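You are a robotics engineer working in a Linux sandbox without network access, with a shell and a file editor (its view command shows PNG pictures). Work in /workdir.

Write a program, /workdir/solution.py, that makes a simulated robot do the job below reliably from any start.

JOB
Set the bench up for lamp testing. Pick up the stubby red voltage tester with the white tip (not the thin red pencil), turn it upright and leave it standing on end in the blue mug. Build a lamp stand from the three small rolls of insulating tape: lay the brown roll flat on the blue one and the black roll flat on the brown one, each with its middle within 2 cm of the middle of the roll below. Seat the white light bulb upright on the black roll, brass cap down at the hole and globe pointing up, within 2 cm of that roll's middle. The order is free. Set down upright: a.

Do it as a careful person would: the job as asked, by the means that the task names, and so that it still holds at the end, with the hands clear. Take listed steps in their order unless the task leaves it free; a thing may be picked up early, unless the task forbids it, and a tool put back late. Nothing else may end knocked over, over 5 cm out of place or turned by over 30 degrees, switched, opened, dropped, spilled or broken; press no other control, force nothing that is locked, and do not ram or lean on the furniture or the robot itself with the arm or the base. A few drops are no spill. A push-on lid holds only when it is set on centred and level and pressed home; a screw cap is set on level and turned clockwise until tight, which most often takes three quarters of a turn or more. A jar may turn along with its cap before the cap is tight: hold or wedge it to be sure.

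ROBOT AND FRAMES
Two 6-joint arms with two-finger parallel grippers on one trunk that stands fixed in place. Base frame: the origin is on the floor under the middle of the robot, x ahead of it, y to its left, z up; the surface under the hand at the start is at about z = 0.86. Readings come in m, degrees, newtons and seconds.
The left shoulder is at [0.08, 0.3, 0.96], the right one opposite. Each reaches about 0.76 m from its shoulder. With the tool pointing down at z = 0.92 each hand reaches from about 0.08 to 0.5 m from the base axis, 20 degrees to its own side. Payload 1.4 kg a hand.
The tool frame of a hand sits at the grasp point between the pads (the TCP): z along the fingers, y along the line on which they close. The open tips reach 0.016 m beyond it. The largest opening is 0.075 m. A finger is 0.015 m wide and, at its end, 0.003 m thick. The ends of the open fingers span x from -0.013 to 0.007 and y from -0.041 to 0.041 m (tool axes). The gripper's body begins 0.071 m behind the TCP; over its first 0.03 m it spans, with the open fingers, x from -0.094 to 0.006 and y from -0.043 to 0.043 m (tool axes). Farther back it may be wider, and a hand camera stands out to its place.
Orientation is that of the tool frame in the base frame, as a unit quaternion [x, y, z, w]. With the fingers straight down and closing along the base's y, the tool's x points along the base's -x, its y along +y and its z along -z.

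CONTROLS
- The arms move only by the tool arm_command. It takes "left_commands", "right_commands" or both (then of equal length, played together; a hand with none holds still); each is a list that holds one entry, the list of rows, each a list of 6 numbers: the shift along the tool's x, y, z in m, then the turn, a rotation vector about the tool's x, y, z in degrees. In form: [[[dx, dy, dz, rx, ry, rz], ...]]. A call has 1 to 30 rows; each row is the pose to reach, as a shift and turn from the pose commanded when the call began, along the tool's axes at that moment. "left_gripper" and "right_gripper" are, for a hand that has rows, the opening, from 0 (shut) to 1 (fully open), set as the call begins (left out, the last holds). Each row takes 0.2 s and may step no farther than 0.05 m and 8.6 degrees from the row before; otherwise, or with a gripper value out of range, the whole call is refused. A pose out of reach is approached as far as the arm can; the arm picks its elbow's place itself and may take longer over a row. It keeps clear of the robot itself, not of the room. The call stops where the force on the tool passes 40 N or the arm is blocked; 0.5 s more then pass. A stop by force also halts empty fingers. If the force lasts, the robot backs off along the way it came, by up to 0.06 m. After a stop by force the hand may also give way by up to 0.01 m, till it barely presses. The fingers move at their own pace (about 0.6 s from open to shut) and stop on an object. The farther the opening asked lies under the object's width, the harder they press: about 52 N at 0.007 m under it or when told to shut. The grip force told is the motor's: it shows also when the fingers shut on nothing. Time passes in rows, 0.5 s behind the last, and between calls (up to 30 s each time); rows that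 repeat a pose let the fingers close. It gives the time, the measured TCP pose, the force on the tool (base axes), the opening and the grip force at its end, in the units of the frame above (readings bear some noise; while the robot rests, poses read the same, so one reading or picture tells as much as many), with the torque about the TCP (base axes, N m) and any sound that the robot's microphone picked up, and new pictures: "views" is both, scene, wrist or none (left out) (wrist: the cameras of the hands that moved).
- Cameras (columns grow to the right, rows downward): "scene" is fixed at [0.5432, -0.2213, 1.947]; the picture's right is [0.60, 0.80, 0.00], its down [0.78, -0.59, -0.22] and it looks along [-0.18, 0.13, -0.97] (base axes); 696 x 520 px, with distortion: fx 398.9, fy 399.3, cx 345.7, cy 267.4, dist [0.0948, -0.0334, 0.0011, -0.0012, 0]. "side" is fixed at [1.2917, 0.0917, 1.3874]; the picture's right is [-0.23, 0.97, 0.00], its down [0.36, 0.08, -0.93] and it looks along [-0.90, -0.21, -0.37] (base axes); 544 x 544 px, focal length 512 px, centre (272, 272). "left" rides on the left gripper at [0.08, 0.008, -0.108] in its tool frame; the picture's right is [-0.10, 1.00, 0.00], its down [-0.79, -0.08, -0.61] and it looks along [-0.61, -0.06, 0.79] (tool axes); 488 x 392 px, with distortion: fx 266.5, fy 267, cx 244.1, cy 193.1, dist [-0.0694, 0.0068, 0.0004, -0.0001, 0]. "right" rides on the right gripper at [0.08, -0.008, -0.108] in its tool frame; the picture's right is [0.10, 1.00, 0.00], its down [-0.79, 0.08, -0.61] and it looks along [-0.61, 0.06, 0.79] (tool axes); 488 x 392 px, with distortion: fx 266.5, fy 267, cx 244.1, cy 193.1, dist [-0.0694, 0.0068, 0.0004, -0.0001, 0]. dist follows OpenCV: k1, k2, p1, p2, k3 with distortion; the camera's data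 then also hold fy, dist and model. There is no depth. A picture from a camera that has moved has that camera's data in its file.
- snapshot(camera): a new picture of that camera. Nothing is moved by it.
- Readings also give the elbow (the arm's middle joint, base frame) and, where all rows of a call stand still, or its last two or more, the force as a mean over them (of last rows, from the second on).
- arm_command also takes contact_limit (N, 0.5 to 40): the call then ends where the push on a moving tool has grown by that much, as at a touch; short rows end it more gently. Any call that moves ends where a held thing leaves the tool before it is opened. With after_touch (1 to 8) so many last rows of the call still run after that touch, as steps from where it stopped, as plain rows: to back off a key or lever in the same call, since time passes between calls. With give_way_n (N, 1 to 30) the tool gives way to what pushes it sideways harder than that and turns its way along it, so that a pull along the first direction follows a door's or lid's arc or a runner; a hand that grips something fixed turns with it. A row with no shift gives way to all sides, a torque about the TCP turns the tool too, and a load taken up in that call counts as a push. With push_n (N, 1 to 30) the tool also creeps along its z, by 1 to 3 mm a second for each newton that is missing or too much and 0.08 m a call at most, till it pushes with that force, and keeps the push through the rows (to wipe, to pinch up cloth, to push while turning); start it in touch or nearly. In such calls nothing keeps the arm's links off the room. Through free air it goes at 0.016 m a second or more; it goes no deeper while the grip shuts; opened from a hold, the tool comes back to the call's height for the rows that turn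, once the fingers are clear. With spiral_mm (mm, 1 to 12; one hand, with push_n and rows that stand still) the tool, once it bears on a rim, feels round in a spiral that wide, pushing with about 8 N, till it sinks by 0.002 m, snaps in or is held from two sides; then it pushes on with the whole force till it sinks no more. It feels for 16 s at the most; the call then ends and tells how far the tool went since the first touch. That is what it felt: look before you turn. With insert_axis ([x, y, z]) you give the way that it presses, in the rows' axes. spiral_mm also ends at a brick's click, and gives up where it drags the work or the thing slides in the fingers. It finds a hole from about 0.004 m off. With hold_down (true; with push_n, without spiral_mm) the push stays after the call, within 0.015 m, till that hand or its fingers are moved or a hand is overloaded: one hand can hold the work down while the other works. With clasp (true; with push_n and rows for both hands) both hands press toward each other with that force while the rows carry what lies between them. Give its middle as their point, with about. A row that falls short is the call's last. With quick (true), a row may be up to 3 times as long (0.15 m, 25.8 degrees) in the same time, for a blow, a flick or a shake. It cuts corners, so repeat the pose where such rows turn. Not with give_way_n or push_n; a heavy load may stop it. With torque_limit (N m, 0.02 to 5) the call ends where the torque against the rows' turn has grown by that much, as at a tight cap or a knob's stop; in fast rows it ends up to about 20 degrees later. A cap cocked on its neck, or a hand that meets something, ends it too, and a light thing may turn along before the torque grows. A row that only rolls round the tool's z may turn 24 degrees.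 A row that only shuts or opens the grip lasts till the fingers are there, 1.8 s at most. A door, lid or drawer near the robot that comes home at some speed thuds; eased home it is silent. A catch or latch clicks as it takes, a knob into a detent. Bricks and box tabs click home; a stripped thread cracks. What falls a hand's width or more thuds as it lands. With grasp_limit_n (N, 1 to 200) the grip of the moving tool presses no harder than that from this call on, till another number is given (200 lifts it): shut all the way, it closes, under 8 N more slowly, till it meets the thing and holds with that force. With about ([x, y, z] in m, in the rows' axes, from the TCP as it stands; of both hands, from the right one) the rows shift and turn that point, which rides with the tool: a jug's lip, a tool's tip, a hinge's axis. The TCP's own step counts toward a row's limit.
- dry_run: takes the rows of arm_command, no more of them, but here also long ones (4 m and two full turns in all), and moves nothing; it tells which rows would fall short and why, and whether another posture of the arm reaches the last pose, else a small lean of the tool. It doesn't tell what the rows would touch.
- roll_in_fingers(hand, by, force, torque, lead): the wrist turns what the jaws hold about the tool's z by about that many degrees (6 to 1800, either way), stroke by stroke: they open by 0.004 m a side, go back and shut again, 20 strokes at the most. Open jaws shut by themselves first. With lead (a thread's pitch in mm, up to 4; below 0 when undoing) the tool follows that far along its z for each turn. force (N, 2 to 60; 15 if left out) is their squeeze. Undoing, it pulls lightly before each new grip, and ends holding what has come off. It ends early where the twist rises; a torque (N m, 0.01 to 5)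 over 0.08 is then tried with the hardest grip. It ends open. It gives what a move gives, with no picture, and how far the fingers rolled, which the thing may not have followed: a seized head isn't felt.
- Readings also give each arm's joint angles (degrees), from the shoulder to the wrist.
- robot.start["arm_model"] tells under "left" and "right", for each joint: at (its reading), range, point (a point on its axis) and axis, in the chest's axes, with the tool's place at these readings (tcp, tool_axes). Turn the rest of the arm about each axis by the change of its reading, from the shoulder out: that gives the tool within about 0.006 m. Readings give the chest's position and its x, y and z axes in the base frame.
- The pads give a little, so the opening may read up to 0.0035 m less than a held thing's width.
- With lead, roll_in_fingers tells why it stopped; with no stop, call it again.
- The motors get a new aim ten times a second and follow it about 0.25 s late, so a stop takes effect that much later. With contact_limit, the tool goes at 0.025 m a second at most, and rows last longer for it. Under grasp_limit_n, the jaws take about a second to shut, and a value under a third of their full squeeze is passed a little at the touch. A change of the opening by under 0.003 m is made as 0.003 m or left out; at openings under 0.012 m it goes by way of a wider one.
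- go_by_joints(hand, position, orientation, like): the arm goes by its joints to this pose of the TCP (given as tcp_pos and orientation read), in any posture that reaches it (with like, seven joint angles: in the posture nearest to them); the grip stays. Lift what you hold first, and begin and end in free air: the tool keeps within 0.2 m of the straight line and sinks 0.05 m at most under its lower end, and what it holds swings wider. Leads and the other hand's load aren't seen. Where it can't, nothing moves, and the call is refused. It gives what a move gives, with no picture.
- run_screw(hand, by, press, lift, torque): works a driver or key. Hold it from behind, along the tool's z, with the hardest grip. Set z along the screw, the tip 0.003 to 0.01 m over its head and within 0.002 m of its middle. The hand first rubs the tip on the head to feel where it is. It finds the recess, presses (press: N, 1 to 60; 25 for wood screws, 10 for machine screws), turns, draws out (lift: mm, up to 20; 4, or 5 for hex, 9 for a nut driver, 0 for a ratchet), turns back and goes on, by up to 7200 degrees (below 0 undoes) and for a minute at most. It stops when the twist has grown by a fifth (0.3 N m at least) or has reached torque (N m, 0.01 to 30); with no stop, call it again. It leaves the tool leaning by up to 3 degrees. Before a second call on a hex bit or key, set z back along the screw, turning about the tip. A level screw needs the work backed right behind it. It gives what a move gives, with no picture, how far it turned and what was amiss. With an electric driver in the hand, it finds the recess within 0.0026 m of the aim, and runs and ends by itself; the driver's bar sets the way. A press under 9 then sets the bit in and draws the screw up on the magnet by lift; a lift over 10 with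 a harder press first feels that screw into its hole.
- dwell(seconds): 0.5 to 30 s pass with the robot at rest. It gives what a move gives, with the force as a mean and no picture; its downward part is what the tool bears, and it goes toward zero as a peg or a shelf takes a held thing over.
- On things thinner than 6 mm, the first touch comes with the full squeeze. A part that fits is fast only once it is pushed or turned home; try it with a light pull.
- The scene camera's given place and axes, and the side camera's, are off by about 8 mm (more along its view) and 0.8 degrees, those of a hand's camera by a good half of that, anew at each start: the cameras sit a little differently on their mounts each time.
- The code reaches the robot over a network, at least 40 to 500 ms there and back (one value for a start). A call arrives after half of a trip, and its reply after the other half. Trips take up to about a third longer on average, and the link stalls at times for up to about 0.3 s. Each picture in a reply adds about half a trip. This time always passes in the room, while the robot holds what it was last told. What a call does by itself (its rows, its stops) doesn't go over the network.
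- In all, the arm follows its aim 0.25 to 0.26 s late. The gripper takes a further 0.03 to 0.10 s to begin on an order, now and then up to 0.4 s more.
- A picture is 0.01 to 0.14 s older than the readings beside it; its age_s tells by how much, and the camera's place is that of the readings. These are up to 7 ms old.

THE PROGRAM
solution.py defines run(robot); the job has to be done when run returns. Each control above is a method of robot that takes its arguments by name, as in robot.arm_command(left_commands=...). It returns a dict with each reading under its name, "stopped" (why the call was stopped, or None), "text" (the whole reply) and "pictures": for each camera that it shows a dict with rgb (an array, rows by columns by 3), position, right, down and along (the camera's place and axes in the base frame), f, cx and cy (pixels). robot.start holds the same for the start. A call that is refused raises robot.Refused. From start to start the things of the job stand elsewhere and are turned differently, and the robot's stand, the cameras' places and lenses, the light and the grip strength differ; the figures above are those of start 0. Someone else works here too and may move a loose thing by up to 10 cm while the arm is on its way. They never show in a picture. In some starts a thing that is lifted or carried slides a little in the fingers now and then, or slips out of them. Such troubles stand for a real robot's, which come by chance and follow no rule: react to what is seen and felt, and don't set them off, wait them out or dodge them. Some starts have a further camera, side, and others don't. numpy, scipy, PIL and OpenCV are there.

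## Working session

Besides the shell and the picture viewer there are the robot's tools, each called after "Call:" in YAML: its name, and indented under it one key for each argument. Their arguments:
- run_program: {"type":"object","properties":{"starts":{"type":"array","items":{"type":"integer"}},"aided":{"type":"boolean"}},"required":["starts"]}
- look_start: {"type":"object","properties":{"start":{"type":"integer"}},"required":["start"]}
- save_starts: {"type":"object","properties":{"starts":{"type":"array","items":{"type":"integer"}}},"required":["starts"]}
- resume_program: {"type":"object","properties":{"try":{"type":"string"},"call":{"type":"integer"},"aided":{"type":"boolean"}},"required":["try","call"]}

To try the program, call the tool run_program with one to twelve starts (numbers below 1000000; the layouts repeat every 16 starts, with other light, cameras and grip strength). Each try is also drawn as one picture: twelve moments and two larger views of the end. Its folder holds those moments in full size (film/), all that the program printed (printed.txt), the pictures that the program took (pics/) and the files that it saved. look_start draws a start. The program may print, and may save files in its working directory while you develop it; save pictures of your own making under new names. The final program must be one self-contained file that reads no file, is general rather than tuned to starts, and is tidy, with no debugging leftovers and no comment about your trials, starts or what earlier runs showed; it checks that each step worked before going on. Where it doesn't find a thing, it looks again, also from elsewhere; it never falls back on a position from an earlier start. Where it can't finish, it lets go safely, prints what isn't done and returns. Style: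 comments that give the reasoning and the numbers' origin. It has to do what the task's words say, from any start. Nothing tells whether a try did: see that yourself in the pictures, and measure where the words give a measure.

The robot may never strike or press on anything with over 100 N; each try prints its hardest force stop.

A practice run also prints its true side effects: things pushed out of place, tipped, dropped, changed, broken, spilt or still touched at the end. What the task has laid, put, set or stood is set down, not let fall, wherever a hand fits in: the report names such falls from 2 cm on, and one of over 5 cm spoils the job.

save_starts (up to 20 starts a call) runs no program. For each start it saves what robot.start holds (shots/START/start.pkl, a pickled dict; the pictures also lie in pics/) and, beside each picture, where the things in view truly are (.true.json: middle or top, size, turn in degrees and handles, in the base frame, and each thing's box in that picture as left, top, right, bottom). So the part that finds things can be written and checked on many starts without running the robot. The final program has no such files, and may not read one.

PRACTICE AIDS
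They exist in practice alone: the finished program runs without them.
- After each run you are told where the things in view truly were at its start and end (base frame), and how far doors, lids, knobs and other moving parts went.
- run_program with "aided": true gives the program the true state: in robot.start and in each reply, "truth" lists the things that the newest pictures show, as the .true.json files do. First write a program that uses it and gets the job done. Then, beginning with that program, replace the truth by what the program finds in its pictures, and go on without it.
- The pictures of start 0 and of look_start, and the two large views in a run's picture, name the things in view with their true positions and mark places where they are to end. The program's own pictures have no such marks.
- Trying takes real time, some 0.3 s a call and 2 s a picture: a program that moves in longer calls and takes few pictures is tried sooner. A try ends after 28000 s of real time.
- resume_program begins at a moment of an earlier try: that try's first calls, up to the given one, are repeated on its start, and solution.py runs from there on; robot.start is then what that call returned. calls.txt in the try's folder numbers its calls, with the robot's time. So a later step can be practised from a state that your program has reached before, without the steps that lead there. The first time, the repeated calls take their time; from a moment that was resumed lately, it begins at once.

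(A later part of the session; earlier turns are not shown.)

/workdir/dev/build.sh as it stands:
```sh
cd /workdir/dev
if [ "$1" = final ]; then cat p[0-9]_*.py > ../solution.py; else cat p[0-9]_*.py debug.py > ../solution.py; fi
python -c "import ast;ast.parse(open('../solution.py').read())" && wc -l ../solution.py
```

```bash
cd /workdir/dev && cat p5_plan.py
```

```text
# ----------------------------------------------------------------------------- planning

@dataclass
class Grip:
    """How a kind of thing is held: always across its axis, `height` above its foot."""
    height: float
    width: float
    opening: float
    force: float
    entry: float         # from this far back the open fingers are clear of it
    lean: float          # the angle between fingers and axis that shows it best to the camera


# A roll is taken low, with the tips just off its underside. The bulb is taken gently at its
# widest ring. The tester is taken far from its switch, and so near the tip that the fingers
# stay above the mug's rim while its butt stands on the mug's floor.
ROLL_GRIP = Grip(0.0145, 2 * ROLL_R, OPEN, 25.0, 0.04, 25.0)
GRIPS = {"brown roll": ROLL_GRIP, "black roll": ROLL_GRIP, "blue roll": ROLL_GRIP,
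         "bulb": Grip(BULB_WAIST - 0.002, 2 * BULB_R, OPEN, 15.0, 0.06, 30.0),
         "tester": Grip(0.104, TESTER_W - 0.002, 0.040, 45.0, 0.04, 80.0)}
BASES = {"tester": "mug", "brown roll": "blue roll", "black roll": "brown roll", "bulb": "black roll"}
STYLES = [(lean, flip) for lean in range(0, 111, 5) for flip in (0, 180)]
SPINS = np.arange(0, 360, 5)
SPIN_AXES = np.array([about(2, spin) for spin in SPINS])


@dataclass
class Plan:
    cost: float
    grasp: Pose          # the tool in the thing's frame
    stop: Pose = None    # where the thing is laid down first, if one grip cannot do the step


def nominal_grasp(name, style):
    """The tool in the thing's frame: fingers at `lean` to its axis, camera toward its foot or flipped."""
    return Pose([0.0, 0.0, GRIPS[name].height], tool_axes(0, style[0], 0, style[1])) @ Pose(-PAD)


def entry_pose(name, tool):
    """Where the last straight move onto a thing begins. It comes in at a slant of at least 48
    degrees, so that a round thing which is a little off is funnelled in, not landed on."""
    slant = max(0.0, 48 - angle_between(tool.R[:, 2], -UP))
    return tool.shifted(-GRIPS[name].entry * tool.R @ about(1, -slant) @ UP)


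def opening_for(name, grasp):
    """Jaws that do not come square to the thing's axis need more room."""
    return min(OPEN, GRIPS[name].opening + 0.1 * abs(grasp.R[2, 1]))


class Planner:
    """Chooses grips, viewpoints and ways that are within reach and clear of the things."""

    def __init__(self, bench):
        self.bench = bench

    def front(self):
        """The bench's edge runs close in front of the nearest things: nothing is carried beyond."""
        return min(pose.p[0] for pose in self.bench.things.values())

    @staticmethod
    def gaps(hand, pose, obstacles, width=None):
        """For each ball of the hand, the room left to the things and to the bench."""
        balls = hand.balls(pose, width)
        below = balls[:, 2] - balls[:, 3] - TABLE
        below[:FINGER_BALLS] = 1.0
        beside = (cdist(balls[:, :3], obstacles[:, :3]) - obstacles[:, 3]).min(1) - balls[:, 3]
        return np.minimum(below, beside)

    def room(self, hand, pose, obstacles):
        """The least room that the hand and what it holds have."""
        room = self.gaps(hand, pose, obstacles).min()
        if hand.load:
            balls = placed(SHAPES[hand.load].balls, pose @ hand.hold)
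            beside = cdist(balls[:, :3], obstacles[:, :3]) - obstacles[:, 3] - balls[:, 3:]
            room = min(room, beside.min(), (balls[:, 2] - balls[:, 3]).min() - TABLE)
        return room

    def strain(self, hand, poses, obstacles, width, least_slack):
        """A cost for working at these poses: nearness to the arm's limits and to things."""
        cost = 0.0
        for pose in poses:
            slack = hand.slack(pose)
            if slack < least_slack:
                return math.inf
            gaps = self.gaps(hand, pose, obstacles, width)
            if gaps.min() < 0.0:
                return math.inf
            cost += ramp(slack, 45, 0) ** 2 + (ramp(gaps, 0.03, 0.0) ** 3).sum()
        swing, roll = hand.arm.polar(poses[0])[4:]
        return cost + (swing / 50) ** 2 + (roll / 150) ** 2

    # ------------------------------------------------------------------ grips

    def picks(self, hand, name, pose, styles, slews=(0,)):
        """The cheapest way to take the thing at this pose in each style: {style: (cost, grasp)}.
        The jaws may come slewed to a lying thing; they then turn it square as they shut."""
        shape, grip, obstacles = SHAPES[name], GRIPS[name], self.bench.balls(but=[name])
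        floor, pivot = pose.apply(shape.corners())[:, 2].min(), pose.apply(grip.height * UP)
        best = {}
        for style, slew in itertools.product(styles, slews):
            nominal, slewed = nominal_grasp(name, style), Pose(pivot, about(2, slew)) @ Pose(-pivot) @ pose
            axes = pose.R @ SPIN_AXES @ nominal.R
            usable = (axes[:, 2, 2] < -0.3) & (abs(axes[:, 2, 1]) < 0.36)     # from above, jaws about level
            if is_upright(pose):
                usable &= SPINS % 10 == 0
            for spin in SPIN_AXES[usable]:
                tool = slewed @ Pose(np.zeros(3), spin) @ nominal
                opening = opening_for(name, pose.inverse() @ tool)
                lift = max(0.0, floor + 0.003 - tool.apply(np.vstack(finger_parts(opening)))[:, 2].min())
                tool = tool.shifted(lift * UP)       # the tips stay 3 mm above what the thing rests on
                if lift < 0.010:
                    cost = (self.strain(hand, [tool, entry_pose(name, tool)], obstacles, opening, 6) + (lift / 0.005) ** 2
                            + (tool.R[2, 1] / 0.25) ** 2 + (slew / 20) ** 2 + ((style[0] - grip.lean) / 50) ** 2)
                    if cost < best.get(style, [math.inf])[0]:
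                        best[style] = (cost, pose.inverse() @ tool)
        return best

    def goals(self, name, stop=None):
        """The poses in which the thing may be set down, for a hand that comes along their x."""
        if stop is not None:
            return [stop @ Pose(np.zeros(3), about(2, spin)) for spin in ((0, 180) if not is_upright(stop) else SPINS[::2])]
        base = self.bench.things[BASES[name]].p
        if name == "tester":
            # Its rounded butt gives it no sure stand, so it is leant toward the mug's far side,
            # where it then has only a centimetre to tip before it rests on the rim.
            return [Pose(base + 0.002 * level(head) + (MUG_FLOOR + 0.001) * UP, about(2, head) @ about(1, 7))
                    for head in SPINS[::2]]
        return [Pose(base + ROLL_H * UP, axes) for axes in SPIN_AXES[::2]]

    def placing(self, hand, name, hold, goals, least_slack=6):
        """The cheapest of the goals for a thing held like this: (cost, tool pose)."""
        grasp, obstacles = hold.inverse(), self.bench.balls(but=[name])
        grasp = Pose(np.zeros(3), about(2, 90 - heading(grasp.R[:, 1]))) @ grasp
        tools = [goal @ grasp for goal in goals]
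        return min(((self.strain(hand, [tool, entry_pose(name, tool)], obstacles, GRIPS[name].opening, least_slack), tool)
                    for tool in tools if tool.R[2, 2] < 0.1), key=lambda entry: entry[0], default=(math.inf, None))

    def stops(self, name, pose):
        """Bare places on the bench where the thing could be laid down, the nearest first."""
        shape, others = SHAPES[name], self.bench.balls(but=[name])
        centre, steps = middle(shape, pose), np.arange(-0.2, 0.201, 0.04)
        own = placed(shape.balls, pose)
        for dx, dy in sorted(itertools.product(steps, steps), key=lambda d: math.hypot(*d)):
            x, y = centre[0] + dx, centre[1] + dy
            for stop in [standing(x, y)] if is_upright(pose) else [lying(shape, x, y, a) for a in range(0, 360, 20)]:
                balls = placed(shape.balls, stop)
                if (cdist(balls[:, :2], others[:, :2]) - others[:, 3]).min() < 0.05:
                    continue
                margin = (balls[:, None, :3] * [1, 1, 0] + drum((0.04, TABLE))[::6]).reshape(-1, 3)
                if self.bench.is_bare(margin[(cdist(margin[:, :2], own[:, :2]) - own[:, 3]).min(1) > 0.012]):
                    yield stop

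    def plan(self, hand, name):
        """The best way for this hand to do the step with one grip, or else the first half of two."""
        pose, goals = self.bench.things[name], self.goals(name)
        holds = {style: nominal_grasp(name, style).inverse() for style in STYLES}
        ends = {style: self.placing(hand, name, holds[style], goals)[0] for style in STYLES}
        ends = {style: cost for style, cost in ends.items() if cost < math.inf}
        starts = self.picks(hand, name, pose, STYLES, (0,) if is_upright(pose) else (0, -15, 15, -30, 30))
        plans = [Plan(cost + ends[style], grasp) for style, (cost, grasp) in starts.items() if style in ends]
        if starts and ends and min((plan.cost for plan in plans), default=math.inf) > min(ends.values()) + 4:
            enough = len(plans) + 25
            for stop in self.stops(name, pose):
                second = min((cost + ends[style] for style, (cost, _) in self.picks(hand, name, stop, ends).items()),
                             default=math.inf)
                if second < math.inf:
                    first = min((Plan(cost + self.placing(hand, name, holds[style], self.goals(name, stop))[0], grasp, stop)
                                 for style, (cost, grasp) in starts.items()), key=lambda plan: plan.cost)
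                    first.cost += second + 2
                    plans += [first] if first.cost < math.inf else []
                if len(plans) >= enough:
                    break
        return min(plans, key=lambda plan: plan.cost, default=None)

    # ------------------------------------------------------------------ viewpoints and ways

    def viewpoint(self, hand, near, names, margin=0.0, floor=TABLE):
        """A pose close to `near`, with the whole hand above `floor`, from which its camera has the
        named things in view, past the fingers and the load, even if they are `margin` off."""
        picture, obstacles = self.bench.view(hand), self.bench.balls()
        corners = np.vstack([self.bench.things[name].apply(SHAPES[name].corners()[::5]) for name in names])
        corners = (corners[:, None] + drum((margin + 0.006, 0.0))[::9]).reshape(-1, 3)
        start, now, ranked = hand.arm.polar(near), hand.pose, []
        for back, side, up, dip in itertools.product(np.arange(0, 0.19, 0.03), (0, -0.04, 0.04, -0.08, 0.08, -0.12, 0.12),
                                                     np.arange(-0.03, 0.16, 0.03), (0, 15, 30, -15)):
            pose = hand.arm.from_polar(start + [math.degrees(side / start[1]), -back, up, -dip, 0, 0])
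            seen = picture.clear[picture.pixels(picture.project((now @ pose.inverse()).apply(corners)))].mean()
            cost = math.hypot(back, side, up) + 0.0015 * abs(dip) + 0.5 * (1 - seen)
            if hand.load:      # should it slip out, it is to fall a short way, and onto the bench
                cost += up + 5 * max(0.0, self.front() + 0.03 - (pose @ hand.hold).p[0])
            ranked.append((cost, pose))
        for _, pose in sorted(ranked, key=lambda entry: entry[0]):
            if hand.slack(pose) > 6 and self.lowest(hand, pose) > floor and self.room(hand, pose, obstacles) > 0.02:
                return pose
        raise Trouble(f"there is no clear view of the {names[0]}")

    @staticmethod
    def lowest(hand, pose):
        balls = placed(hand_balls(hand.width), pose)
        if hand.load:
            balls = np.vstack([balls, placed(SHAPES[hand.load].balls, pose @ hand.hold)])
        return (balls[:, 2] - balls[:, 3]).min()

    def way(self, hand, goal):
        """Waypoints to the goal: straight if that is clear, else up, across and down. A load stays
        as low as it can. An empty hand goes far only above the mug and the bulb, as they may
        have been moved since they were seen."""
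        start, obstacles = hand.pose, self.bench.balls()
        far = not hand.load and apart(start.p, goal.p) > 0.2
        ends = [(pose.p, self.room(hand, pose, obstacles) - 0.002) for pose in (start, goal)]
        ranked = []
        for floor in TABLE + np.arange(0.12 if far else 0.0, 0.24, 0.02):
            points = [hand.within_reach(pose.shifted(max(0.0, floor - self.lowest(hand, pose)) * UP))
                      for pose in (start, goal)] if floor > TABLE else []
            points = [start] + points + [goal]
            path = [pose for a, b in zip(points, points[1:]) for pose in hand.arm.between(a, b, 0.015)]
            # 2.5 cm of room, but near its ends a way cannot have much more than they have.
            spare = min(self.room(hand, pose, obstacles)
                        - min(0.025, *(room + 0.3 * np.linalg.norm(pose.p - p) for p, room in ends)) for pose in path)
            if spare >= 0:
                return points[1:]
            ranked.append((spare - 0.02 * (floor - TABLE), points[1:]))
        spare, points = max(ranked, key=lambda entry: entry[0])
        if spare < -0.02:
            raise Trouble("there is no clear way")
        return points
```

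```bash
cd /workdir/dev && cat p6_job.py debug.py
```

```text
# ----------------------------------------------------------------------------- the job

STEPS = {"tester": "stand the voltage tester in the mug", "brown roll": "lay the brown roll on the blue one",
         "black roll": "lay the black roll on the brown one", "bulb": "seat the bulb on the black roll"}
CENTRED = 0.012      # the job allows 2 cm; the rest is left for errors of measurement
HOVER = 0.02 * UP    # how high a load is held over its goal for the last look
TRIES = 7            # for each step


class Job:
    def __init__(self, robot):
        self.robot = robot
        self.hands = [Hand(robot, "right"), Hand(robot, "left")]
        self.bench = Bench(robot, self.hands)
        self.planner = Planner(self.bench)
        self.origin = None         # where the held thing was taken from

    # ------------------------------------------------------------------ getting about

    def travel(self, hand, goal):
        points = self.planner.way(hand, goal)
        if np.linalg.norm(goal.p - hand.pose.p) > 0.1:
            hand.lag = np.zeros(3)
        hand.move(*points, step=0.018 if hand.load else 0.028)

    def park(self, hand):
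        if np.linalg.norm(hand.pose.p - hand.parking.p) > 0.04:
            self.travel(hand, hand.parking)

    def overview(self):
        """Parks both arms and finds the things anew; with the hands' cameras, if one is missing."""
        for hand in self.hands:
            self.park(hand)
        for _ in range(2):
            seen = self.bench.survey()
            missing = [name for name in SHAPES if name not in seen
                       and (name not in self.bench.things or not self.bench.above(name))]
            if not missing:
                return
        for hand, head, (out, tilt) in itertools.product(self.hands, (-25, 0, 25), ((0.38, 10), (0.5, 35))):
            if missing:
                self.park(next(other for other in self.hands if other is not hand))
                self.travel(hand, hand.within_reach(hand.arm.from_polar([head, out, TABLE + 0.23, tilt, 0, 0])))
                missing = [name for name in missing if not self.bench.scan(hand, name)]
        for name in missing:
            self.bench.things.pop(name, None)
        for hand in self.hands:
            self.park(hand)

    def begin(self):
        """The hands start low among the things: straight up first, then back and aside."""
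        for hand in self.hands:
            lifted = hand.pose.shifted(0.07 * UP)
            drawn_in = hand.arm.from_polar([hand.arm.head_to(lifted.p), *hand.arm.polar(hand.parking)[1:]])
            hand.move(lifted, drawn_in, hand.parking, step=0.028)
            hand.shoot()
        self.overview()

    # ------------------------------------------------------------------ one step

    def transfer(self, name):
        """Takes the thing and sets it down: at its goal, or where a better grip can be had."""
        things = self.bench.things
        plan = None
        for hand in sorted(self.hands, key=lambda hand: max(apart(hand.arm.foot, things[n].p) for n in (name, BASES[name]))):
            plan = self.planner.plan(hand, name)
            if plan:
                break
        if plan is None:
            raise Trouble(f"neither hand can take the {name} to the {BASES[name]}")
        self.park(next(other for other in self.hands if other is not hand))
        plan = self.reach_for(hand, name, plan)
        self.take(hand, name)
        if plan.stop is None:
            self.deliver(hand, name)
        else:
            self.lay_down(hand, name, plan.stop)

    def reach_for(self, hand, name, plan):
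        """Brings the open fingers round the thing, looking again after every move."""
        things, shape = self.bench.things, SHAPES[name]
        if hand.width < OPEN - 0.002:
            hand.grip(OPEN)
        top = things[name].apply(shape.corners())[:, 2].max()
        entry = entry_pose(name, things[name] @ plan.grasp)
        self.travel(hand, self.planner.viewpoint(hand, entry, [name], margin=0.02, floor=top + 0.03))
        inside = False
        for look in range(12):
            moved = self.bench.look_at(hand, name)
            if moved is None and inside:       # the fingers hide too much of it; their width will tell
                return plan
            if moved is None:
                raise Trouble(f"the {name} is not where it was")
            if look == 0 or moved > 0.012:
                if inside:
                    hand.move(entry_pose(name, hand.pose), step=0.01)
                plan, inside = self.planner.plan(hand, name), False
                if plan is None:
                    raise Trouble(f"the {name} is out of reach of the {hand.name} hand")
            grasp = things[name] @ plan.grasp
            entry = entry_pose(name, grasp)
            miss = (hand.pose.inverse() @ (grasp if inside else entry)).p
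            leeway = 0.0003 * look             # friction may never let it come quite to the spot
            if inside and np.linalg.norm(miss) < 0.0035 + leeway:
                return plan
            if inside or (np.linalg.norm(miss) < 0.015 and abs(miss[1]) < 0.002 + leeway):
                if abs(hand.width - opening_for(name, plan.grasp)) > 0.003:
                    hand.grip(opening_for(name, plan.grasp))
                hand.settle(grasp)
                inside = True
            else:
                if np.linalg.norm(miss) > 0.02:
                    self.travel(hand, entry)
                hand.settle(entry, height=(-0.005, 0.008))
        raise Trouble(f"the fingers do not get round the {name}")

    def take(self, hand, name):
        grip, pose = GRIPS[name], self.bench.things[name]
        self.bench.fallen.add(name)
        hand.grip(0.0, grasp_limit_n=grip.force)
        if abs(hand.width - grip.width) > 0.007:
            raise Trouble(f"the fingers shut to {1000 * hand.width:.0f} mm, which is not the {name}")
        hold = hand.pose.inverse() @ pose
        grasp = hold.inverse()
        squared = swing_onto(hold.R[:, 2], unit(hold.R[:, 2] * [1, 0, 1]))     # the pads centre and square it
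        hold = Pose(squared @ hold.p, squared @ hold.R)
        if name == "tester":
            hold = hold @ Pose(np.zeros(3), about(2, (heading(grasp.R[:, 1]) + 45) % 90 - 45))
        hand.load, hand.hold, self.origin = name, Pose(hold.p * [1, 0, 1], hold.R), pose
        hand.move(hand.within_reach(hand.pose.shifted(0.03 * UP)), step=0.01)
        hand.shoot()
        self.bench.check_hold(hand)
        self.bench.survey(reach=0.14)

    def placing(self, hand, name, stop=None):
        """The tool's pose for setting the held thing down."""
        cost, tool = self.planner.placing(hand, name, hand.hold, self.planner.goals(name, stop), least_slack=2)
        if cost == math.inf:
            raise Trouble(f"the {name} cannot be set down as it is held")
        return tool

    def deliver(self, hand, name):
        """Carries the thing to its goal, sets it down there and checks the result."""
        for _ in range(5):
            if self.bring_over(hand, name):
                break
        else:
            raise Trouble(f"the {BASES[name]} is not found, or keeps moving")
        self.set_down(hand, name, self.placing(hand, name))
        if name == "tester":
            self.overview()
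        else:
            self.travel(hand, self.planner.viewpoint(hand, hand.pose, [name, BASES[name]]))
            self.bench.inspect(hand, name, BASES[name])

    def bring_over(self, hand, name):
        """Brings the load to 2 cm above its goal. False if the goal turns out to be elsewhere."""
        bench, base = self.bench, BASES[name]
        rim = (MUG_H - MUG_FLOOR) * UP if name == "tester" else np.zeros(3)
        self.travel(hand, self.planner.viewpoint(hand, self.placing(hand, name).shifted(HOVER + rim), [base], 0.005))
        moved = bench.look_at(hand, base)
        if moved is None:
            bench.survey(reach=0.2)
        if moved is None or moved > 0.03:
            return False
        tool, place = self.placing(hand, name), bench.things[base].p
        hover = hand.within_reach(tool.shifted(HOVER + rim))
        self.travel(hand, hover)
        hand.settle(hover, height=(-0.008, 0.008), tries=2)
        if name == "tester":
            # Over the rim only the scene camera sees the mug; the hand's does so again further down.
            bench.survey(reach=0.14)
            if apart(place, bench.things[base].p) > 0.012:
                return False
            hand.settle(tool.shifted(HOVER), height=(-0.008, 0.008), tries=2)
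        moved = bench.look_at(hand, base)
        if moved is None:                      # hidden by the load, or gone?
            bench.survey(reach=0.14)
        if apart(place, bench.things[base].p) < 0.015:
            return True
        hand.move(hover, step=0.01)
        return False

    def lay_down(self, hand, name, stop):
        hover = hand.within_reach(self.placing(hand, name, stop).shifted(HOVER))
        self.travel(hand, hover)
        hand.settle(hover, height=(-0.008, 0.008), tries=1)
        hand.shoot()
        self.bench.check_hold(hand)
        self.set_down(hand, name, self.placing(hand, name, stop))
        self.bench.things[name] = self.bench.at_rest(name, self.bench.things[name])

    def set_down(self, hand, name, tool):
        """Lowers the load till it bears, lets go and backs out. The arm is so soft (about 0.4 N a
        millimetre) that aiming a few millimetres too deep presses with no more than 2 or 3 N."""
        hand.settle(tool.shifted(HOVER / 2), height=(-0.006, 0.008), tries=2)
        hand.settle(tool.shifted(-0.004 * UP), height=(-1.0, 0.005), tries=2)
        self.bench.things[name] = tool @ hand.hold
        hand.load = None
        hand.grip(min(OPEN, hand.width + 0.025))
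        hand.move(entry_pose(name, tool).shifted(0.005 * UP), step=0.008)

    # ------------------------------------------------------------------ the whole

    def is_done(self, name):
        things = self.bench.things
        if name not in things or BASES[name] not in things:
            return False
        pose, base = things[name], things[BASES[name]]
        if name == "tester":
            return is_upright(pose) and apart(pose.p, base.p) < MUG_R
        return (apart(pose.p, base.p) < CENTRED and abs(pose.p[2] - base.p[2] - ROLL_H) < 0.006
                and angle_between(pose.R[:, 2], UP) < 6)

    def next_step(self, tries):
        """The tester comes first, so that no hand works beside the finished lamp stand."""
        for name, base in BASES.items():
            ready = name in self.bench.things and base in self.bench.things and (base not in BASES or self.is_done(base))
            if ready and not self.is_done(name) and tries[name] < TRIES and not self.bench.above(name):
                return name
        return None

    def recover(self):
        """Puts back what is held, frees the fingers, and looks at the whole bench again."""
        for hand in self.hands:
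            if hand.load:
                try:
                    rise = 0.11 if hand.load == "tester" and self.planner.lowest(hand, hand.pose) < TABLE + MUG_H \
                        and apart(hand.pose.p, self.bench.things["mug"].p) < 0.08 else 0.02
                    hand.move(hand.within_reach(hand.pose.shifted(rise * UP)), step=0.01)
                    self.lay_down(hand, hand.load, self.origin)
                except Trouble as trouble:
                    print("Putting it back:", trouble)
            if np.linalg.norm(hand.pose.p - hand.parking.p) > 0.04:
                hand.load = None
                hand.grip(OPEN)
                hand.move(hand.within_reach(hand.pose.shifted(0.02 * UP - 0.04 * hand.pose.R[:, 2])), step=0.01)
        self.overview()

    def work(self):
        self.begin()
        tries = dict.fromkeys(STEPS, 0)
        while True:
            name = self.next_step(tries)
            if name is None:
                self.overview()
                if self.next_step(tries) is None:
                    break
                continue
            tries[name] += 1
            try:
                self.transfer(name)
            except Trouble as trouble:
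                print(f"While trying to {STEPS[name]}: {trouble}.")
                self.recover()


def run(robot):
    job = Job(robot)
    job.work()
    undone = [text for name, text in STEPS.items() if not job.is_done(name)]
    print("Not done: " + "; ".join(undone) + "." if undone else "The bench is set up for lamp testing.")


# ---- development only
import time as _t, pickle as _pk, traceback as _tb
np.set_printoptions(precision=1, suppress=True, linewidth=200)
_LOG=[]; _IMS=[]; _S={'n':0,'t':0,'truth':{}}; _SHOTS=[]
def _log(*a): _LOG.append(f"[{_S['n']} {_S['t']:.0f}] "+' '.join(str(x) for x in a))
def _mm(v): return np.round(1000*np.asarray(v),1)
class _Proxy:
    def __init__(s,r): s._r=r; s.start=r.start; s.Refused=r.Refused; s._truth(r.start)
    def _truth(s,rep):
        for t in rep.get('truth') or []:
            n=t['name']
            if n.startswith(('roll of ins','lamp')) or n in('mug','voltage pen'):
                k=(n,tuple(np.round(np.array(t['centre'])/0.004)))
                if k not in _S['truth']: _S['truth'][k]=1; _log('      TRUTH',n[:7],t['centre'],'yaw',t.get('yaw'),'tilt',t.get('tilt'),t.get('foot_top_z'))
    def __getattr__(s,n):
        f=getattr(s._r,n)
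        def g(**k):
            rep=f(**k); _S['n']+=1; _S['t']=rep.get('time',_S['t']); s._truth(rep)
            if rep.get('stopped'): _log('STOPPED',rep['stopped'],'|',rep['text'][:400])
            for line in rep.get('text','').split('\n'):
                if 'sound' in line.lower() or 'heard' in line.lower(): _log('SOUND',line[:200])
            _S['rep']=rep
            return rep
        return g
def _overlay(picture,items,label):
    im=np.ascontiguousarray(np.asarray(picture.data['rgb'])[:,:,::-1]).copy()
    for name,pose,col in items:
        for _,_,uv,_ in outline(picture,SHAPES[name].parts,pose,5):
            for q in uv: cv2.circle(im,(int(round(np.clip(q[0],-99,999))),int(round(np.clip(q[1],-99,999)))),1,col,-1)
    im=im[::-1,::-1].copy() if im.shape[1]<500 else im
    im=cv2.resize(im,(366,294),interpolation=cv2.INTER_AREA); cv2.putText(im,f"{_S['n']} "+label,(3,14),0,0.5,(0,0,255),2); _IMS.append(im)
def _wrap(cls,name,after=None,before=None):
    f=getattr(cls,name)
    def g(*a,**k):
        if before: before(*a,**k)
        r=f(*a,**k)
        if after: after(r,*a,**k)
        return r
    setattr(cls,name,g)
def _items(b,h): return [(n,h.pose@h.hold if n==h.load else p,(0,255,255) if n==h.load else (0,255,0)) for n,p in b.things.items() if (n==h.load or h.picture().depth(p.p)>0.05)]
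def _keep(b,h,tag,name):
    _SHOTS.append(dict(n=_S['n'],tag=tag,name=name,hand=h.name,shot={**h.shot,'rgb':cv2.imencode('.png',np.asarray(h.shot['rgb']))[1]},pose=(h.pose.p,h.pose.R),mount=(h.mount.p,h.mount.R),width=h.width,load=h.load,hold=(h.hold.p,h.hold.R) if h.hold else None,things={n:(p.p,p.R) for n,p in b.things.items()}))
def _look(r,b,h,name,*a):
    _log('look',name,'moved',None if r is None else round(1000*r,1),'at',_mm(b.things[name].p),'rel',_mm((h.pose.inverse()@b.things[name]).p),'shift',_mm(h.shift),'twist',np.degrees(h.twist),'scores',_S.pop('sc',''))
    _overlay(b.view(h),_items(b,h),name); _keep(b,h,'look',name)
_wrap(Bench,'look_at',_look,lambda *a:_S.pop('sc',''))
_wrap(Bench,'sight',lambda r,b,h,p,n,s:_S.__setitem__('sc',_S.get('sc','')+f' {n[:3]}:{r[1]:.2f}'))
_wrap(Bench,'find',lambda r,b,p,n,*a:_S.__setitem__('sc',_S.get('sc','')+f' WIDE-{n[:3]}:{r[1]:.2f}'))
def _insp(r,b,h,name,base):
    _log('inspect',name,'off',_mm(b.things[name].p-b.things[base].p),'tilt %.1f'%angle_between(b.things[name].R[:,2],UP),'scores',_S.pop('sc','')); _overlay(b.view(h),_items(b,h),'inspect'); _keep(b,h,'inspect',name)
_wrap(Bench,'inspect',_insp,lambda *a:_S.pop('sc',''))
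def _hold(r,b,h):
    g=h.hold.inverse(); _log('hold',h.load,r,'pad in thing',_mm(g.apply(PAD)),'lean %.1f'%angle_between(g.R[:,2],-UP),'side %.1f'%math.degrees(math.asin(h.hold.R[1,2])),'w %.1f'%(1000*h.width)); _keep(b,h,'hold',h.load)
    if not r or _S.get('held')!=h.load: _overlay(b.view(h),_items(b,h),'hold '+str(r))
    _S['held']=h.load
_wrap(Bench,'check_hold',_hold)
def _surv(r,b,reach=None):
    _log('survey',reach,[n[:3] for n in r],_S.pop('sc',''),*([] if reach else [f'{n[:3]}{_mm(p.p)}' for n,p in b.things.items()]))
    if reach is None: _overlay(b.scene,[(n,p,(0,255,0)) for n,p in b.things.items()],'survey')
_wrap(Bench,'survey',_surv,lambda *a,**k:_S.pop('sc',''))
def _force(h): return _S['rep'].get(h.name+'_wrist_force')
_wrap(Hand,'settle',lambda r,h,g,**k:_log('  settle calls',_S['n']-_S['n0'],'miss',_mm(g.p-h.pose.p),'rot',np.degrees(turn_vector(g.R@h.pose.R.T)),'lag',_mm(h.lag),'F',_force(h)),lambda *a,**k:_S.__setitem__('n0',_S['n']))
_wrap(Hand,'grip',lambda r,h,w,**k:_log('  grip',w,'->',round(1000*h.width,1),'N',_S['rep'].get(h.name+'_gripper_force'),'F',_force(h)))
_wrap(Job,'travel',lambda r,j,h,g:_log('  travel',h.name,_mm(g.p),h.arm.polar(g)[3:],'miss',_mm(g.p-h.pose.p)))
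_wrap(Job,'transfer',None,lambda j,n:_log('=====',n))
_wrap(Job,'begin',lambda r,j:_log('mounts',*[(_mm(h.mount.p-nominal_mount(h.name).p),round(float(h.mount_score),2)) for h in j.hands]))
_wrap(Job,'recover',None,lambda j:_log('RECOVER',_tb.format_exc().strip().split('\n')[-1]))
_wrap(Planner,'plan',lambda p,pl,h,n:_log('plan',h.name,n,p and ('cost %.1f'%p.cost,h.arm.polar(pl.bench.things[n]@p.grasp)[3:],'stop',p.stop and (_mm(middle(SHAPES[n],p.stop)),round(heading(p.stop.R[:,2]))))))
_run=run
def run(robot):
    t=_t.time()
    try: _run(_Proxy(robot))
    except Exception: _log(_tb.format_exc()); print(_tb.format_exc()[-600:])
    finally:
        _log('real %.0f s cpu %.0f s'%(_t.time()-t,_t.process_time())); open('log.txt','w').write('\n'.join(_LOG)+'\n'); _pk.dump(_SHOTS,open('shots.pkl','wb'))
        for k in range(0,len(_IMS),20):
            ims=_IMS[k:k+20]; ims+=[np.zeros_like(ims[0])]*(-len(ims)%4)
            cv2.imwrite(f'dbg{k//20}.jpg',np.vstack([np.hstack(ims[i:i+4]) for i in range(0,len(ims),4)]))
```

```bash
cd /workdir/dev && sh build.sh && ls ../runs
```

```text
1474 ../solution.py
002_start0
003_start0
003_start12
003_start13
003_start14
003_start2
003_start3
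003_start7
003_start9
004_start4
005_start25
005_start4
```

Call:
run_program:
  starts: [2,3,9,14]
  aided: true

```text
start 2: the program ran to its end; ended at 982 s after 512 calls; force stops 0; side effects: none; picture: runs/006_start2/film.png
truly, at the start (base frame, m): voltage pen middle [0.654, 0.32, 0.87], turned 105.0 degrees; mug middle [0.566, 0.107, 0.907], turned 153.0 degrees; roll of insulating tape middle [0.594, -0.223, 0.869], turned -50.0 degrees; roll of insulating tape middle [0.62, -0.027, 0.869], turned -26.0 degrees; roll of insulating tape middle [0.481, -0.144, 0.869], turned -8.0 degrees; lamp marked a middle [0.772, -0.28, 0.906], turned -3.0 degrees; voltage pen power switch middle [0.663, 0.286, 0.884], turned to -7.0 degrees (shut -7.0, open 7.0); right rail screw middle [0.841, 0.27, 0.903], slid to 0.0 (shut 0.0, open 0.016)
truly, at the end (base frame, m): voltage pen middle [0.662, 0.319, 0.87], turned 121.0 degrees; mug middle [0.566, 0.107, 0.907], turned 153.0 degrees; roll of insulating tape middle [0.618, -0.028, 0.888], turned -40.0 degrees; roll of insulating tape middle [0.62, -0.027, 0.869], turned -26.0 degrees; roll of insulating tape middle [0.618, -0.027, 0.907], turned 2.0 degrees; lamp marked a middle [0.734, -0.192, 0.906], turned -3.0 degrees
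truly, parts that move: voltage pen power switch turns from -7 (shut) to 7 (open) degrees: -7 at the start, -7 to -7 on the way, -7 at the end; right rail screw slides from 0 (shut) to 16 (open) mm: 0 at the start, 0 to 0 on the way, 0 at the end; right rail bracket turns from 0 (shut) to 90 (open) degrees: -0 at the start, -0 to -0 on the way, -0 at the end; left dowel slides from 0 (shut) to 12 (open) mm: 0 at the start, 0 to 0 on the way, 0 at the end; left rail screw slides from 0 (shut) to 16 (open) mm: 0 at the start, 0 to 0 on the way, 0 at the end; left rail bracket turns from 0 (shut) to 90 (open) degrees: -0 at the start, -0 to -0 on the way, -0 at the end; right dowel slides from 0 (shut) to 12 (open) mm: 0 at the start, 0 to 0 on the way, 0 at the end
While trying to stand the voltage tester in the mug: the tester cannot be set down as it is held.
Putting it back: the tester cannot be set down as it is held
While trying to stand the voltage tester in the mug: the tester is out of reach of the left hand.
While trying to stand the voltage tester in the mug: the tester is out of reach of the left hand.
While trying to stand the voltage tester in the mug: the tester is out of reach of the left hand.
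While trying to stand the voltage tester in the mug: the tester is out of reach of the left hand.
While trying to stand the voltage tester in the mug: the tester is out of reach of the left hand.
While trying to stand the voltage tester in the mug: the tester is out of reach of the left hand.
While trying to lay the black roll on the brown one: the black roll is not where it was set down.
While trying to seat the bulb on the black roll: the black roll is not found, or keeps moving.
While trying to seat the bulb on the black roll: the black roll is not found, or keeps moving.
While trying to seat the bulb on the black roll: the black roll is not found, or keeps moving.
While trying to seat the bulb on the black roll: the black roll is not found, or keeps moving.
While trying to seat the bulb on the black roll: the black roll is not found, or keeps moving.
While trying to seat the bulb on the black roll: the black roll is not found, or keeps moving.
While trying to seat the bulb on the black roll: the black roll is not found, or keeps moving.
Not done: stand the voltage tester in the mug; seat the bulb on the black roll.

start 3: the program ran to its end; ended at 321 s after 176 calls; force stops 0; side effects: none; picture: runs/006_start3/film.png
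truly, at the start (base frame, m): voltage pen middle [0.548, 0.223, 0.87], turned -12.0 degrees; mug middle [0.713, -0.052, 0.907], turned -105.0 degrees; roll of insulating tape middle [0.567, -0.383, 0.869], turned -125.0 degrees; roll of insulating tape middle [0.59, -0.186, 0.869], turned -82.0 degrees; roll of insulating tape middle [0.487, -0.05, 0.869], turned -131.0 degrees; lamp marked a middle [0.706, -0.37, 0.906], turned -133.0 degrees; voltage pen power switch middle [0.513, 0.23, 0.884], turned to -7.0 degrees (shut -7.0, open 7.0)
truly, at the end (base frame, m): voltage pen middle [0.74, -0.041, 0.942], turned -130.0 degrees; mug middle [0.716, -0.052, 0.907], turned -109.0 degrees; roll of insulating tape middle [0.596, -0.183, 0.888], turned -103.0 degrees; roll of insulating tape middle [0.59, -0.186, 0.869], turned -82.0 degrees; roll of insulating tape middle [0.596, -0.183, 0.907], turned -151.0 degrees; lamp marked a middle [0.6, -0.181, 0.963], turned -113.0 degrees
truly, parts that move: voltage pen power switch turns from -7 (shut) to 7 (open) degrees: -7 at the start, -7 to -7 on the way, -7 at the end; right rail screw slides from 0 (shut) to 16 (open) mm: 0 at the start, 0 to 0 on the way, 0 at the end; right rail bracket turns from 0 (shut) to 90 (open) degrees: -0 at the start, -0 to -0 on the way, -0 at the end; left rail bracket turns from 0 (shut) to 90 (open) degrees: -0 at the start, -0 to -0 on the way, -0 at the end; left dowel slides from 0 (shut) to 12 (open) mm: 0 at the start, 0 to 0 on the way, 0 at the end; left rail screw slides from 0 (shut) to 16 (open) mm: 0 at the start, 0 to 0 on the way, 0 at the end; right dowel slides from 0 (shut) to 12 (open) mm: 0 at the start, 0 to 0 on the way, 0 at the end; hot glue gun trigger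 slides from 0 (shut) to 8 (open) mm: -0 at the start, -0 to -0 on the way, -0 at the end
While trying to stand the voltage tester in the mug: the tester slipped out of the fingers.
The bench is set up for lamp testing.

start 9: the program ran to its end; ended at 544 s after 280 calls; force stops 0; side effects: none; picture: runs/006_start9/film.png
truly, at the start (base frame, m): voltage pen middle [0.503, 0.137, 0.87], turned -177.0 degrees; mug middle [0.65, 0.029, 0.907], turned 85.0 degrees; roll of insulating tape middle [0.409, -0.245, 0.869], turned -8.0 degrees; roll of insulating tape middle [0.475, -0.138, 0.869], turned -172.0 degrees; roll of insulating tape middle [0.426, 0.001, 0.869], turned 10.0 degrees; lamp marked a middle [0.53, -0.311, 0.906], turned 106.0 degrees; voltage pen power switch middle [0.538, 0.139, 0.884], turned to -7.0 degrees (shut -7.0, open 7.0); right rail screw middle [0.741, 0.27, 0.903], slid to 0.0 (shut 0.0, open 0.016); carcass rail middle [0.75, 0.35, 0.878], turned -93.0 degrees; right rail bracket middle [0.754, 0.27, 0.903], turned to -0.0 degrees (shut 0.0, open 90.0); left dowel middle [0.744, 0.14, 0.906], slid to 0.0 (shut 0.0, open 0.012); left rail bracket middle [0.762, 0.429, 0.903], turned to -0.0 degrees (shut 0.0, open 90.0); dowelled rail middle [0.75, 0.07, 0.878], turned -85.0 degrees
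truly, at the end (base frame, m): voltage pen middle [0.641, 0.021, 0.938], turned 116.0 degrees; mug middle [0.65, 0.027, 0.907], turned 83.0 degrees; roll of insulating tape middle [0.477, -0.137, 0.888], turned 2.0 degrees; roll of insulating tape middle [0.475, -0.138, 0.869], turned -172.0 degrees; roll of insulating tape middle [0.484, -0.133, 0.907], turned -12.0 degrees; lamp marked a middle [0.484, -0.133, 0.963], turned 126.0 degrees
truly, parts that move: voltage pen power switch turns from -7 (shut) to 7 (open) degrees: -7 at the start, -7 to -7 on the way, -7 at the end; right rail screw slides from 0 (shut) to 16 (open) mm: 0 at the start, 0 to 0 on the way, 0 at the end; right rail bracket turns from 0 (shut) to 90 (open) degrees: -0 at the start, -0 to -0 on the way, -0 at the end; left dowel slides from 0 (shut) to 12 (open) mm: 0 at the start, 0 to 0 on the way, 0 at the end; left rail bracket turns from 0 (shut) to 90 (open) degrees: -0 at the start, -0 to -0 on the way, -0 at the end; right dowel slides from 0 (shut) to 12 (open) mm: 0 at the start, 0 to 0 on the way, 0 at the end; left rail screw slides from 0 (shut) to 16 (open) mm: 0 at the start, 0 to 0 on the way, 0 at the end; hot glue gun trigger slides from 0 (shut) to 8 (open) mm: -0 at the start, -0 to -0 on the way, -0 at the end
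While trying to stand the voltage tester in the mug: the tester cannot be set down as it is held.
While trying to stand the voltage tester in the mug: the tester cannot be set down as it is held.
While trying to stand the voltage tester in the mug: the tester cannot be set down as it is held.
Putting it back: the tester cannot be set down as it is held
While trying to stand the voltage tester in the mug: the tester cannot be set down as it is held.
The bench is set up for lamp testing.

start 14: the program ran to its end; ended at 825 s after 449 calls; force stops 0; side effects: none; picture: runs/006_start14/film.png
truly, at the start (base frame, m): voltage pen middle [0.588, 0.224, 0.87], turned 90.0 degrees; mug middle [0.617, 0.086, 0.907], turned 168.0 degrees; roll of insulating tape middle [0.583, -0.228, 0.869], turned 62.0 degrees; roll of insulating tape middle [0.478, -0.158, 0.869], turned -81.0 degrees; roll of insulating tape middle [0.441, -0.058, 0.869], turned -79.0 degrees; lamp marked a middle [0.707, -0.154, 0.906], turned 170.0 degrees; voltage pen power switch middle [0.588, 0.189, 0.884], turned to -7.0 degrees (shut -7.0, open 7.0); right rail screw middle [0.791, 0.22, 0.903], slid to 0.0 (shut 0.0, open 0.016); carcass rail middle [0.8, 0.3, 0.878], turned -93.0 degrees; left rail screw middle [0.799, 0.38, 0.903], slid to 0.0 (shut 0.0, open 0.016); right rail bracket middle [0.804, 0.22, 0.903], turned to -0.0 degrees (shut 0.0, open 90.0); left rail bracket middle [0.812, 0.379, 0.903], turned to -0.0 degrees (shut 0.0, open 90.0); front leg plate middle [0.78, -0.52, 0.877], turned -90.0 degrees; left dowel middle [0.794, 0.09, 0.906], slid to 0.0 (shut 0.0, open 0.012)
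truly, at the end (base frame, m): voltage pen middle [0.655, 0.078, 0.942], turned 173.0 degrees; mug middle [0.618, 0.086, 0.907], turned 170.0 degrees; roll of insulating tape middle [0.484, -0.16, 0.888], turned 70.0 degrees; roll of insulating tape middle [0.478, -0.158, 0.869], turned -81.0 degrees; roll of insulating tape middle [0.484, -0.161, 0.907], turned -90.0 degrees; lamp marked a middle [0.712, -0.152, 0.906], turned -160.0 degrees
truly, parts that move: voltage pen power switch turns from -7 (shut) to 7 (open) degrees: -7 at the start, -7 to -7 on the way, -7 at the end; right rail screw slides from 0 (shut) to 16 (open) mm: 0 at the start, 0 to 0 on the way, 0 at the end; left rail screw slides from 0 (shut) to 16 (open) mm: 0 at the start, 0 to 0 on the way, 0 at the end; right rail bracket turns from 0 (shut) to 90 (open) degrees: -0 at the start, -0 to -0 on the way, -0 at the end; left rail bracket turns from 0 (shut) to 90 (open) degrees: -0 at the start, -0 to -0 on the way, -0 at the end; left dowel slides from 0 (shut) to 12 (open) mm: 0 at the start, 0 to 0 on the way, 0 at the end; right dowel slides from 0 (shut) to 12 (open) mm: 0 at the start, 0 to 0 on the way, 0 at the end
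While trying to stand the voltage tester in the mug: the tester is not where it was.
While trying to stand the voltage tester in the mug: the tester is not where it was.
While trying to stand the voltage tester in the mug: the tester is not where it was.
While trying to stand the voltage tester in the mug: the tester is not where it was.
While trying to stand the voltage tester in the mug: the tester is not where it was.
While trying to stand the voltage tester in the mug: the tester is not where it was.
While trying to seat the bulb on the black roll: the black roll is not found, or keeps moving.
While trying to seat the bulb on the black roll: the black roll is not found, or keeps moving.
While trying to seat the bulb on the black roll: the black roll is not found, or keeps moving.
While trying to seat the bulb on the black roll: the black roll is not found, or keeps moving.
While trying to seat the bulb on the black roll: the black roll is not found, or keeps moving.
While trying to seat the bulb on the black roll: the black roll is not found, or keeps moving.
While trying to seat the bulb on the black roll: the black roll is not found, or keeps moving.
Not done: stand the voltage tester in the mug; seat the bulb on the black roll.
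```

```bash
cd /workdir/runs/006_start2 && ls && grep -v "settle\|travel" log.txt | cut -c1-230 | head -60
```

```text
calls.txt
dbg0.jpg
dbg1.jpg
dbg2.jpg
dbg3.jpg
dbg4.jpg
dbg5.jpg
film
film.png
log.txt
pics
printed.txt
shots.pkl
solution.py
[0 0]       TRUTH voltage [0.654, 0.32, 0.87] yaw 105.0 tilt 0 [0.86, 0.88]
[0 0]       TRUTH mug [0.566, 0.107, 0.907] yaw 153.0 tilt 0 [0.86, 0.955]
[0 0]       TRUTH roll of [0.594, -0.223, 0.869] yaw -50.0 tilt 0 [0.86, 0.879]
[0 0]       TRUTH roll of [0.62, -0.027, 0.869] yaw -26.0 tilt 0 [0.86, 0.879]
[0 0]       TRUTH roll of [0.481, -0.144, 0.869] yaw -8.0 tilt 0 [0.86, 0.879]
[0 0]       TRUTH lamp ma [0.772, -0.28, 0.906] yaw -3.0 tilt 0 [0.86, 0.953]
[5 11] survey None ['blu', 'bro', 'bla', 'mug', 'bul', 'tes']  WIDE-blu:0.78 WIDE-bro:0.98 WIDE-bla:0.82 WIDE-mug:0.69 WIDE-bul:0.83 WIDE-tes:0.75 blu[621.7 -15.9 860. ] bro[ 596.2 -212.2  860. ] bla[ 482.3 -133.1  860. ] mug[583.
[5 11] mounts (array([ 5.9, -2.2,  6.2]), 0.77) (array([ 0.3, -1.7, -3.9]), 0.62)
[5 11] ===== tester
[5 11] plan left tester ('cost 7.5', array([  24. ,  -28. , -116.3]), 'stop', None)
[8 26] look tester moved 1.4 at [674.1 259.8 870. ] rel [ 71.3  24.2 156.4] shift [ 0.5 16.6  7.7] twist [ 1.2 -1.   0.6] scores  tes:0.82 mug:0.00
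[8 26] plan left tester ('cost 7.5', array([  23.5,  -28.4, -115.3]), 'stop', None)
[11 32] look tester moved 0.3 at [674.5 260.  870. ] rel [ 69.6  28.6 109.8] shift [-0.2 16.1  6.5] twist [ 1.3 -1.1  0.6] scores  tes:0.80 mug:0.00
[12 34]   grip 0.06548870022441788 -> 64.9 N 0.1 F [-0.5, 0.8, 0.6]
[16 40] look tester moved 0.1 at [674.6 259.9 870. ] rel [76.1 29.1 67.8] shift [-0.4 16.4  6.9] twist [ 1.3 -1.2  0.6] scores  tes:0.40 WIDE-tes:0.47 blu:0.00 mug:0.00
[17 43]       TRUTH voltage [0.667, 0.32, 0.873] yaw 119.0 tilt 11 [0.86, 0.886]
[17 43]   grip 0.0 -> 23.3 N 49.8 F [3.9, 2.3, 2.5]
[18 45]       TRUTH voltage [0.663, 0.318, 0.875] yaw 119.0 tilt 9 [0.863, 0.887]
[19 46] hold tester True pad in thing [-0.8 -0.2 82.5] lean 31.4 side -0.6 w 23.3
[20 46] survey 0.14 ['blu', 'bro', 'bla', 'mug', 'bul'] 
[20 46] RECOVER <run_path>.Trouble: the tester cannot be set down as it is held
[21 47]       TRUTH voltage [0.66, 0.317, 0.876] yaw 120.0 tilt 8 [0.864, 0.888]
[22 49]       TRUTH voltage [0.662, 0.319, 0.87] yaw 121.0 tilt 0 [0.86, 0.88]
[22 49]   grip 0.075 -> 75.0 N 0.0 F [-1.1, 0.5, -1.0]
[26 59] survey None ['blu', 'bro', 'bla', 'mug', 'bul', 'tes']  WIDE-tes:0.70 blu[621.7 -15.9 860. ] bro[ 596.2 -212.2  860. ] bla[ 482.3 -133.1  860. ] mug[583.9 111.2 860. ] bul[ 774.9 -270.5  860. ] tes[702.6 270.3 870. ]
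[26 59] ===== tester
[26 59] plan left tester ('cost 5.0', array([  23.5,  -33.7, -120.3]), 'stop', None)
[29 73] look tester moved 0.8 at [701.8 269.  870. ] rel [ 58.7 -20.3 152.8] shift [-0.6 18.   6.3] twist [ 1.2 -1.1  0.6] scores  tes:0.83 mug:0.00
[29 73] plan left tester ('cost 5.5', array([  21.9,  -23.2, -116.2]), 'stop', None)
[33 80] look tester moved 0.3 at [701.3 269.  870. ] rel [ 69.8   3.  107.4] shift [ 0.2 17.5  6. ] twist [ 1.2 -1.1  0.6] scores  tes:0.83 mug:0.00
[34 82]   grip 0.04 -> 39.9 N 0.0 F [-7.0, -2.2, -0.3]
[37 86] look tester moved 30.8 at [641.7 371.1 870. ] rel [-17.    2.9   6.1] shift [ 0.2 17.5  7.7] twist [ 1.  -1.5  0.6] scores  tes:0.22 WIDE-tes:0.46 blu:0.00 mug:0.00
[38 90] plan left tester None
[38 90] RECOVER <run_path>.Trouble: the tester is out of reach of the left hand
[39 91]   grip 0.075 -> 75.0 N 0.0 F [5.3, 1.5, 0.3]
[43 101] survey None ['blu', 'bro', 'bla', 'mug', 'bul', 'tes']  WIDE-tes:0.70 blu[621.7 -15.9 860. ] bro[ 596.2 -212.2  860. ] bla[ 482.3 -133.1  860. ] mug[583.9 111.2 860. ] bul[ 774.9 -270.5  860. ] tes[702.7 270.2 870. ]
[43 101] ===== tester
[43 101] plan left tester ('cost 5.0', array([  23.5,  -33.7, -120.4]), 'stop', None)
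[46 115] look tester moved 0.5 at [702.  269.2 870. ] rel [ 59.4 -22.8 152.3] shift [-0.2 18.5  5.5] twist [ 1.1 -1.4  0.6] scores  tes:0.84 mug:0.00
[46 115] plan left tester ('cost 5.5', array([  21.9,  -23.2, -116.2]), 'stop', None)
[50 122] look tester moved 0.2 at [701.5 269.1 870. ] rel [ 72.2   2.9 103.3] shift [ 0.5 18.2  6.4] twist [ 1.  -1.3  0.7] scores  tes:0.83 mug:0.00
[51 124]   grip 0.04 -> 39.9 N 0.1 F [0.9, 1.0, 1.4]
[53 127] look tester moved 30.7 at [642.3 371.5 870. ] rel [-17.1   2.7   5.8] shift [ 0.5 18.2  6.2] twist [ 0.7 -1.3  0.7] scores  tes:0.23 WIDE-tes:0.47 blu:0.00 mug:0.00
[54 131] plan left tester None
[54 131] RECOVER <run_path>.Trouble: the tester is out of reach of the left hand
[55 133]   grip 0.075 -> 75.0 N 0.0 F [2.0, 1.4, -1.8]
[59 143] survey None ['blu', 'bro', 'bla', 'mug', 'bul', 'tes']  WIDE-tes:0.70 blu[621.7 -15.9 860. ] bro[ 596.2 -212.2  860. ] bla[ 482.3 -133.1  860. ] mug[583.9 111.2 860. ] bul[ 774.9 -270.5  860. ] tes[702.7 270.3 870. ]
[59 143] ===== tester
[59 143] plan left tester ('cost 4.9', array([  23.5,  -33.7, -120.4]), 'stop', None)
[62 156] look tester moved 0.5 at [702.2 269.5 870. ] rel [ 57.9 -22.8 152.5] shift [-0.2 18.8  5.6] twist [ 0.8 -1.2  0.7] scores  tes:0.84 mug:0.00
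[62 156] plan left tester ('cost 5.5', array([  21.9,  -23.2, -116.2]), 'stop', None)
[65 162] look tester moved 0.3 at [701.6 269.5 870. ] rel [ 68.8   4.  109.4] shift [ 0.6 18.4  5.8] twist [ 0.7 -1.1  0.7] scores  tes:0.84 mug:0.00
[66 164]   grip 0.04 -> 39.9 N 0.0 F [-3.9, -1.2, -0.6]
[69 169] look tester moved 29.3 at [643.1 373.9 870. ] rel [-21.7   0.5   9.5] shift [ 0.6 18.4 12.4] twist [ 0.7 -1.1  0.7] scores  tes:0.23 WIDE-tes:0.48 blu:0.00 mug:0.00
[70 172] plan left tester None
[70 172] RECOVER <run_path>.Trouble: the tester is out of reach of the left hand
[71 174]   grip 0.075 -> 75.0 N 0.1 F [6.5, 2.2, -0.2]
[75 184] survey None ['blu', 'bro', 'bla', 'mug', 'bul', 'tes']  WIDE-tes:0.70 blu[621.7 -15.9 860. ] bro[ 596.2 -212.2  860. ] bla[ 482.3 -133.1  860. ] mug[583.9 111.2 860. ] bul[ 774.9 -270.5  860. ] tes[702.7 270.2 870. ]
[75 184] ===== tester
[75 184] plan left tester ('cost 4.8', array([  23.5,  -33.7, -120.3]), 'stop', None)
```

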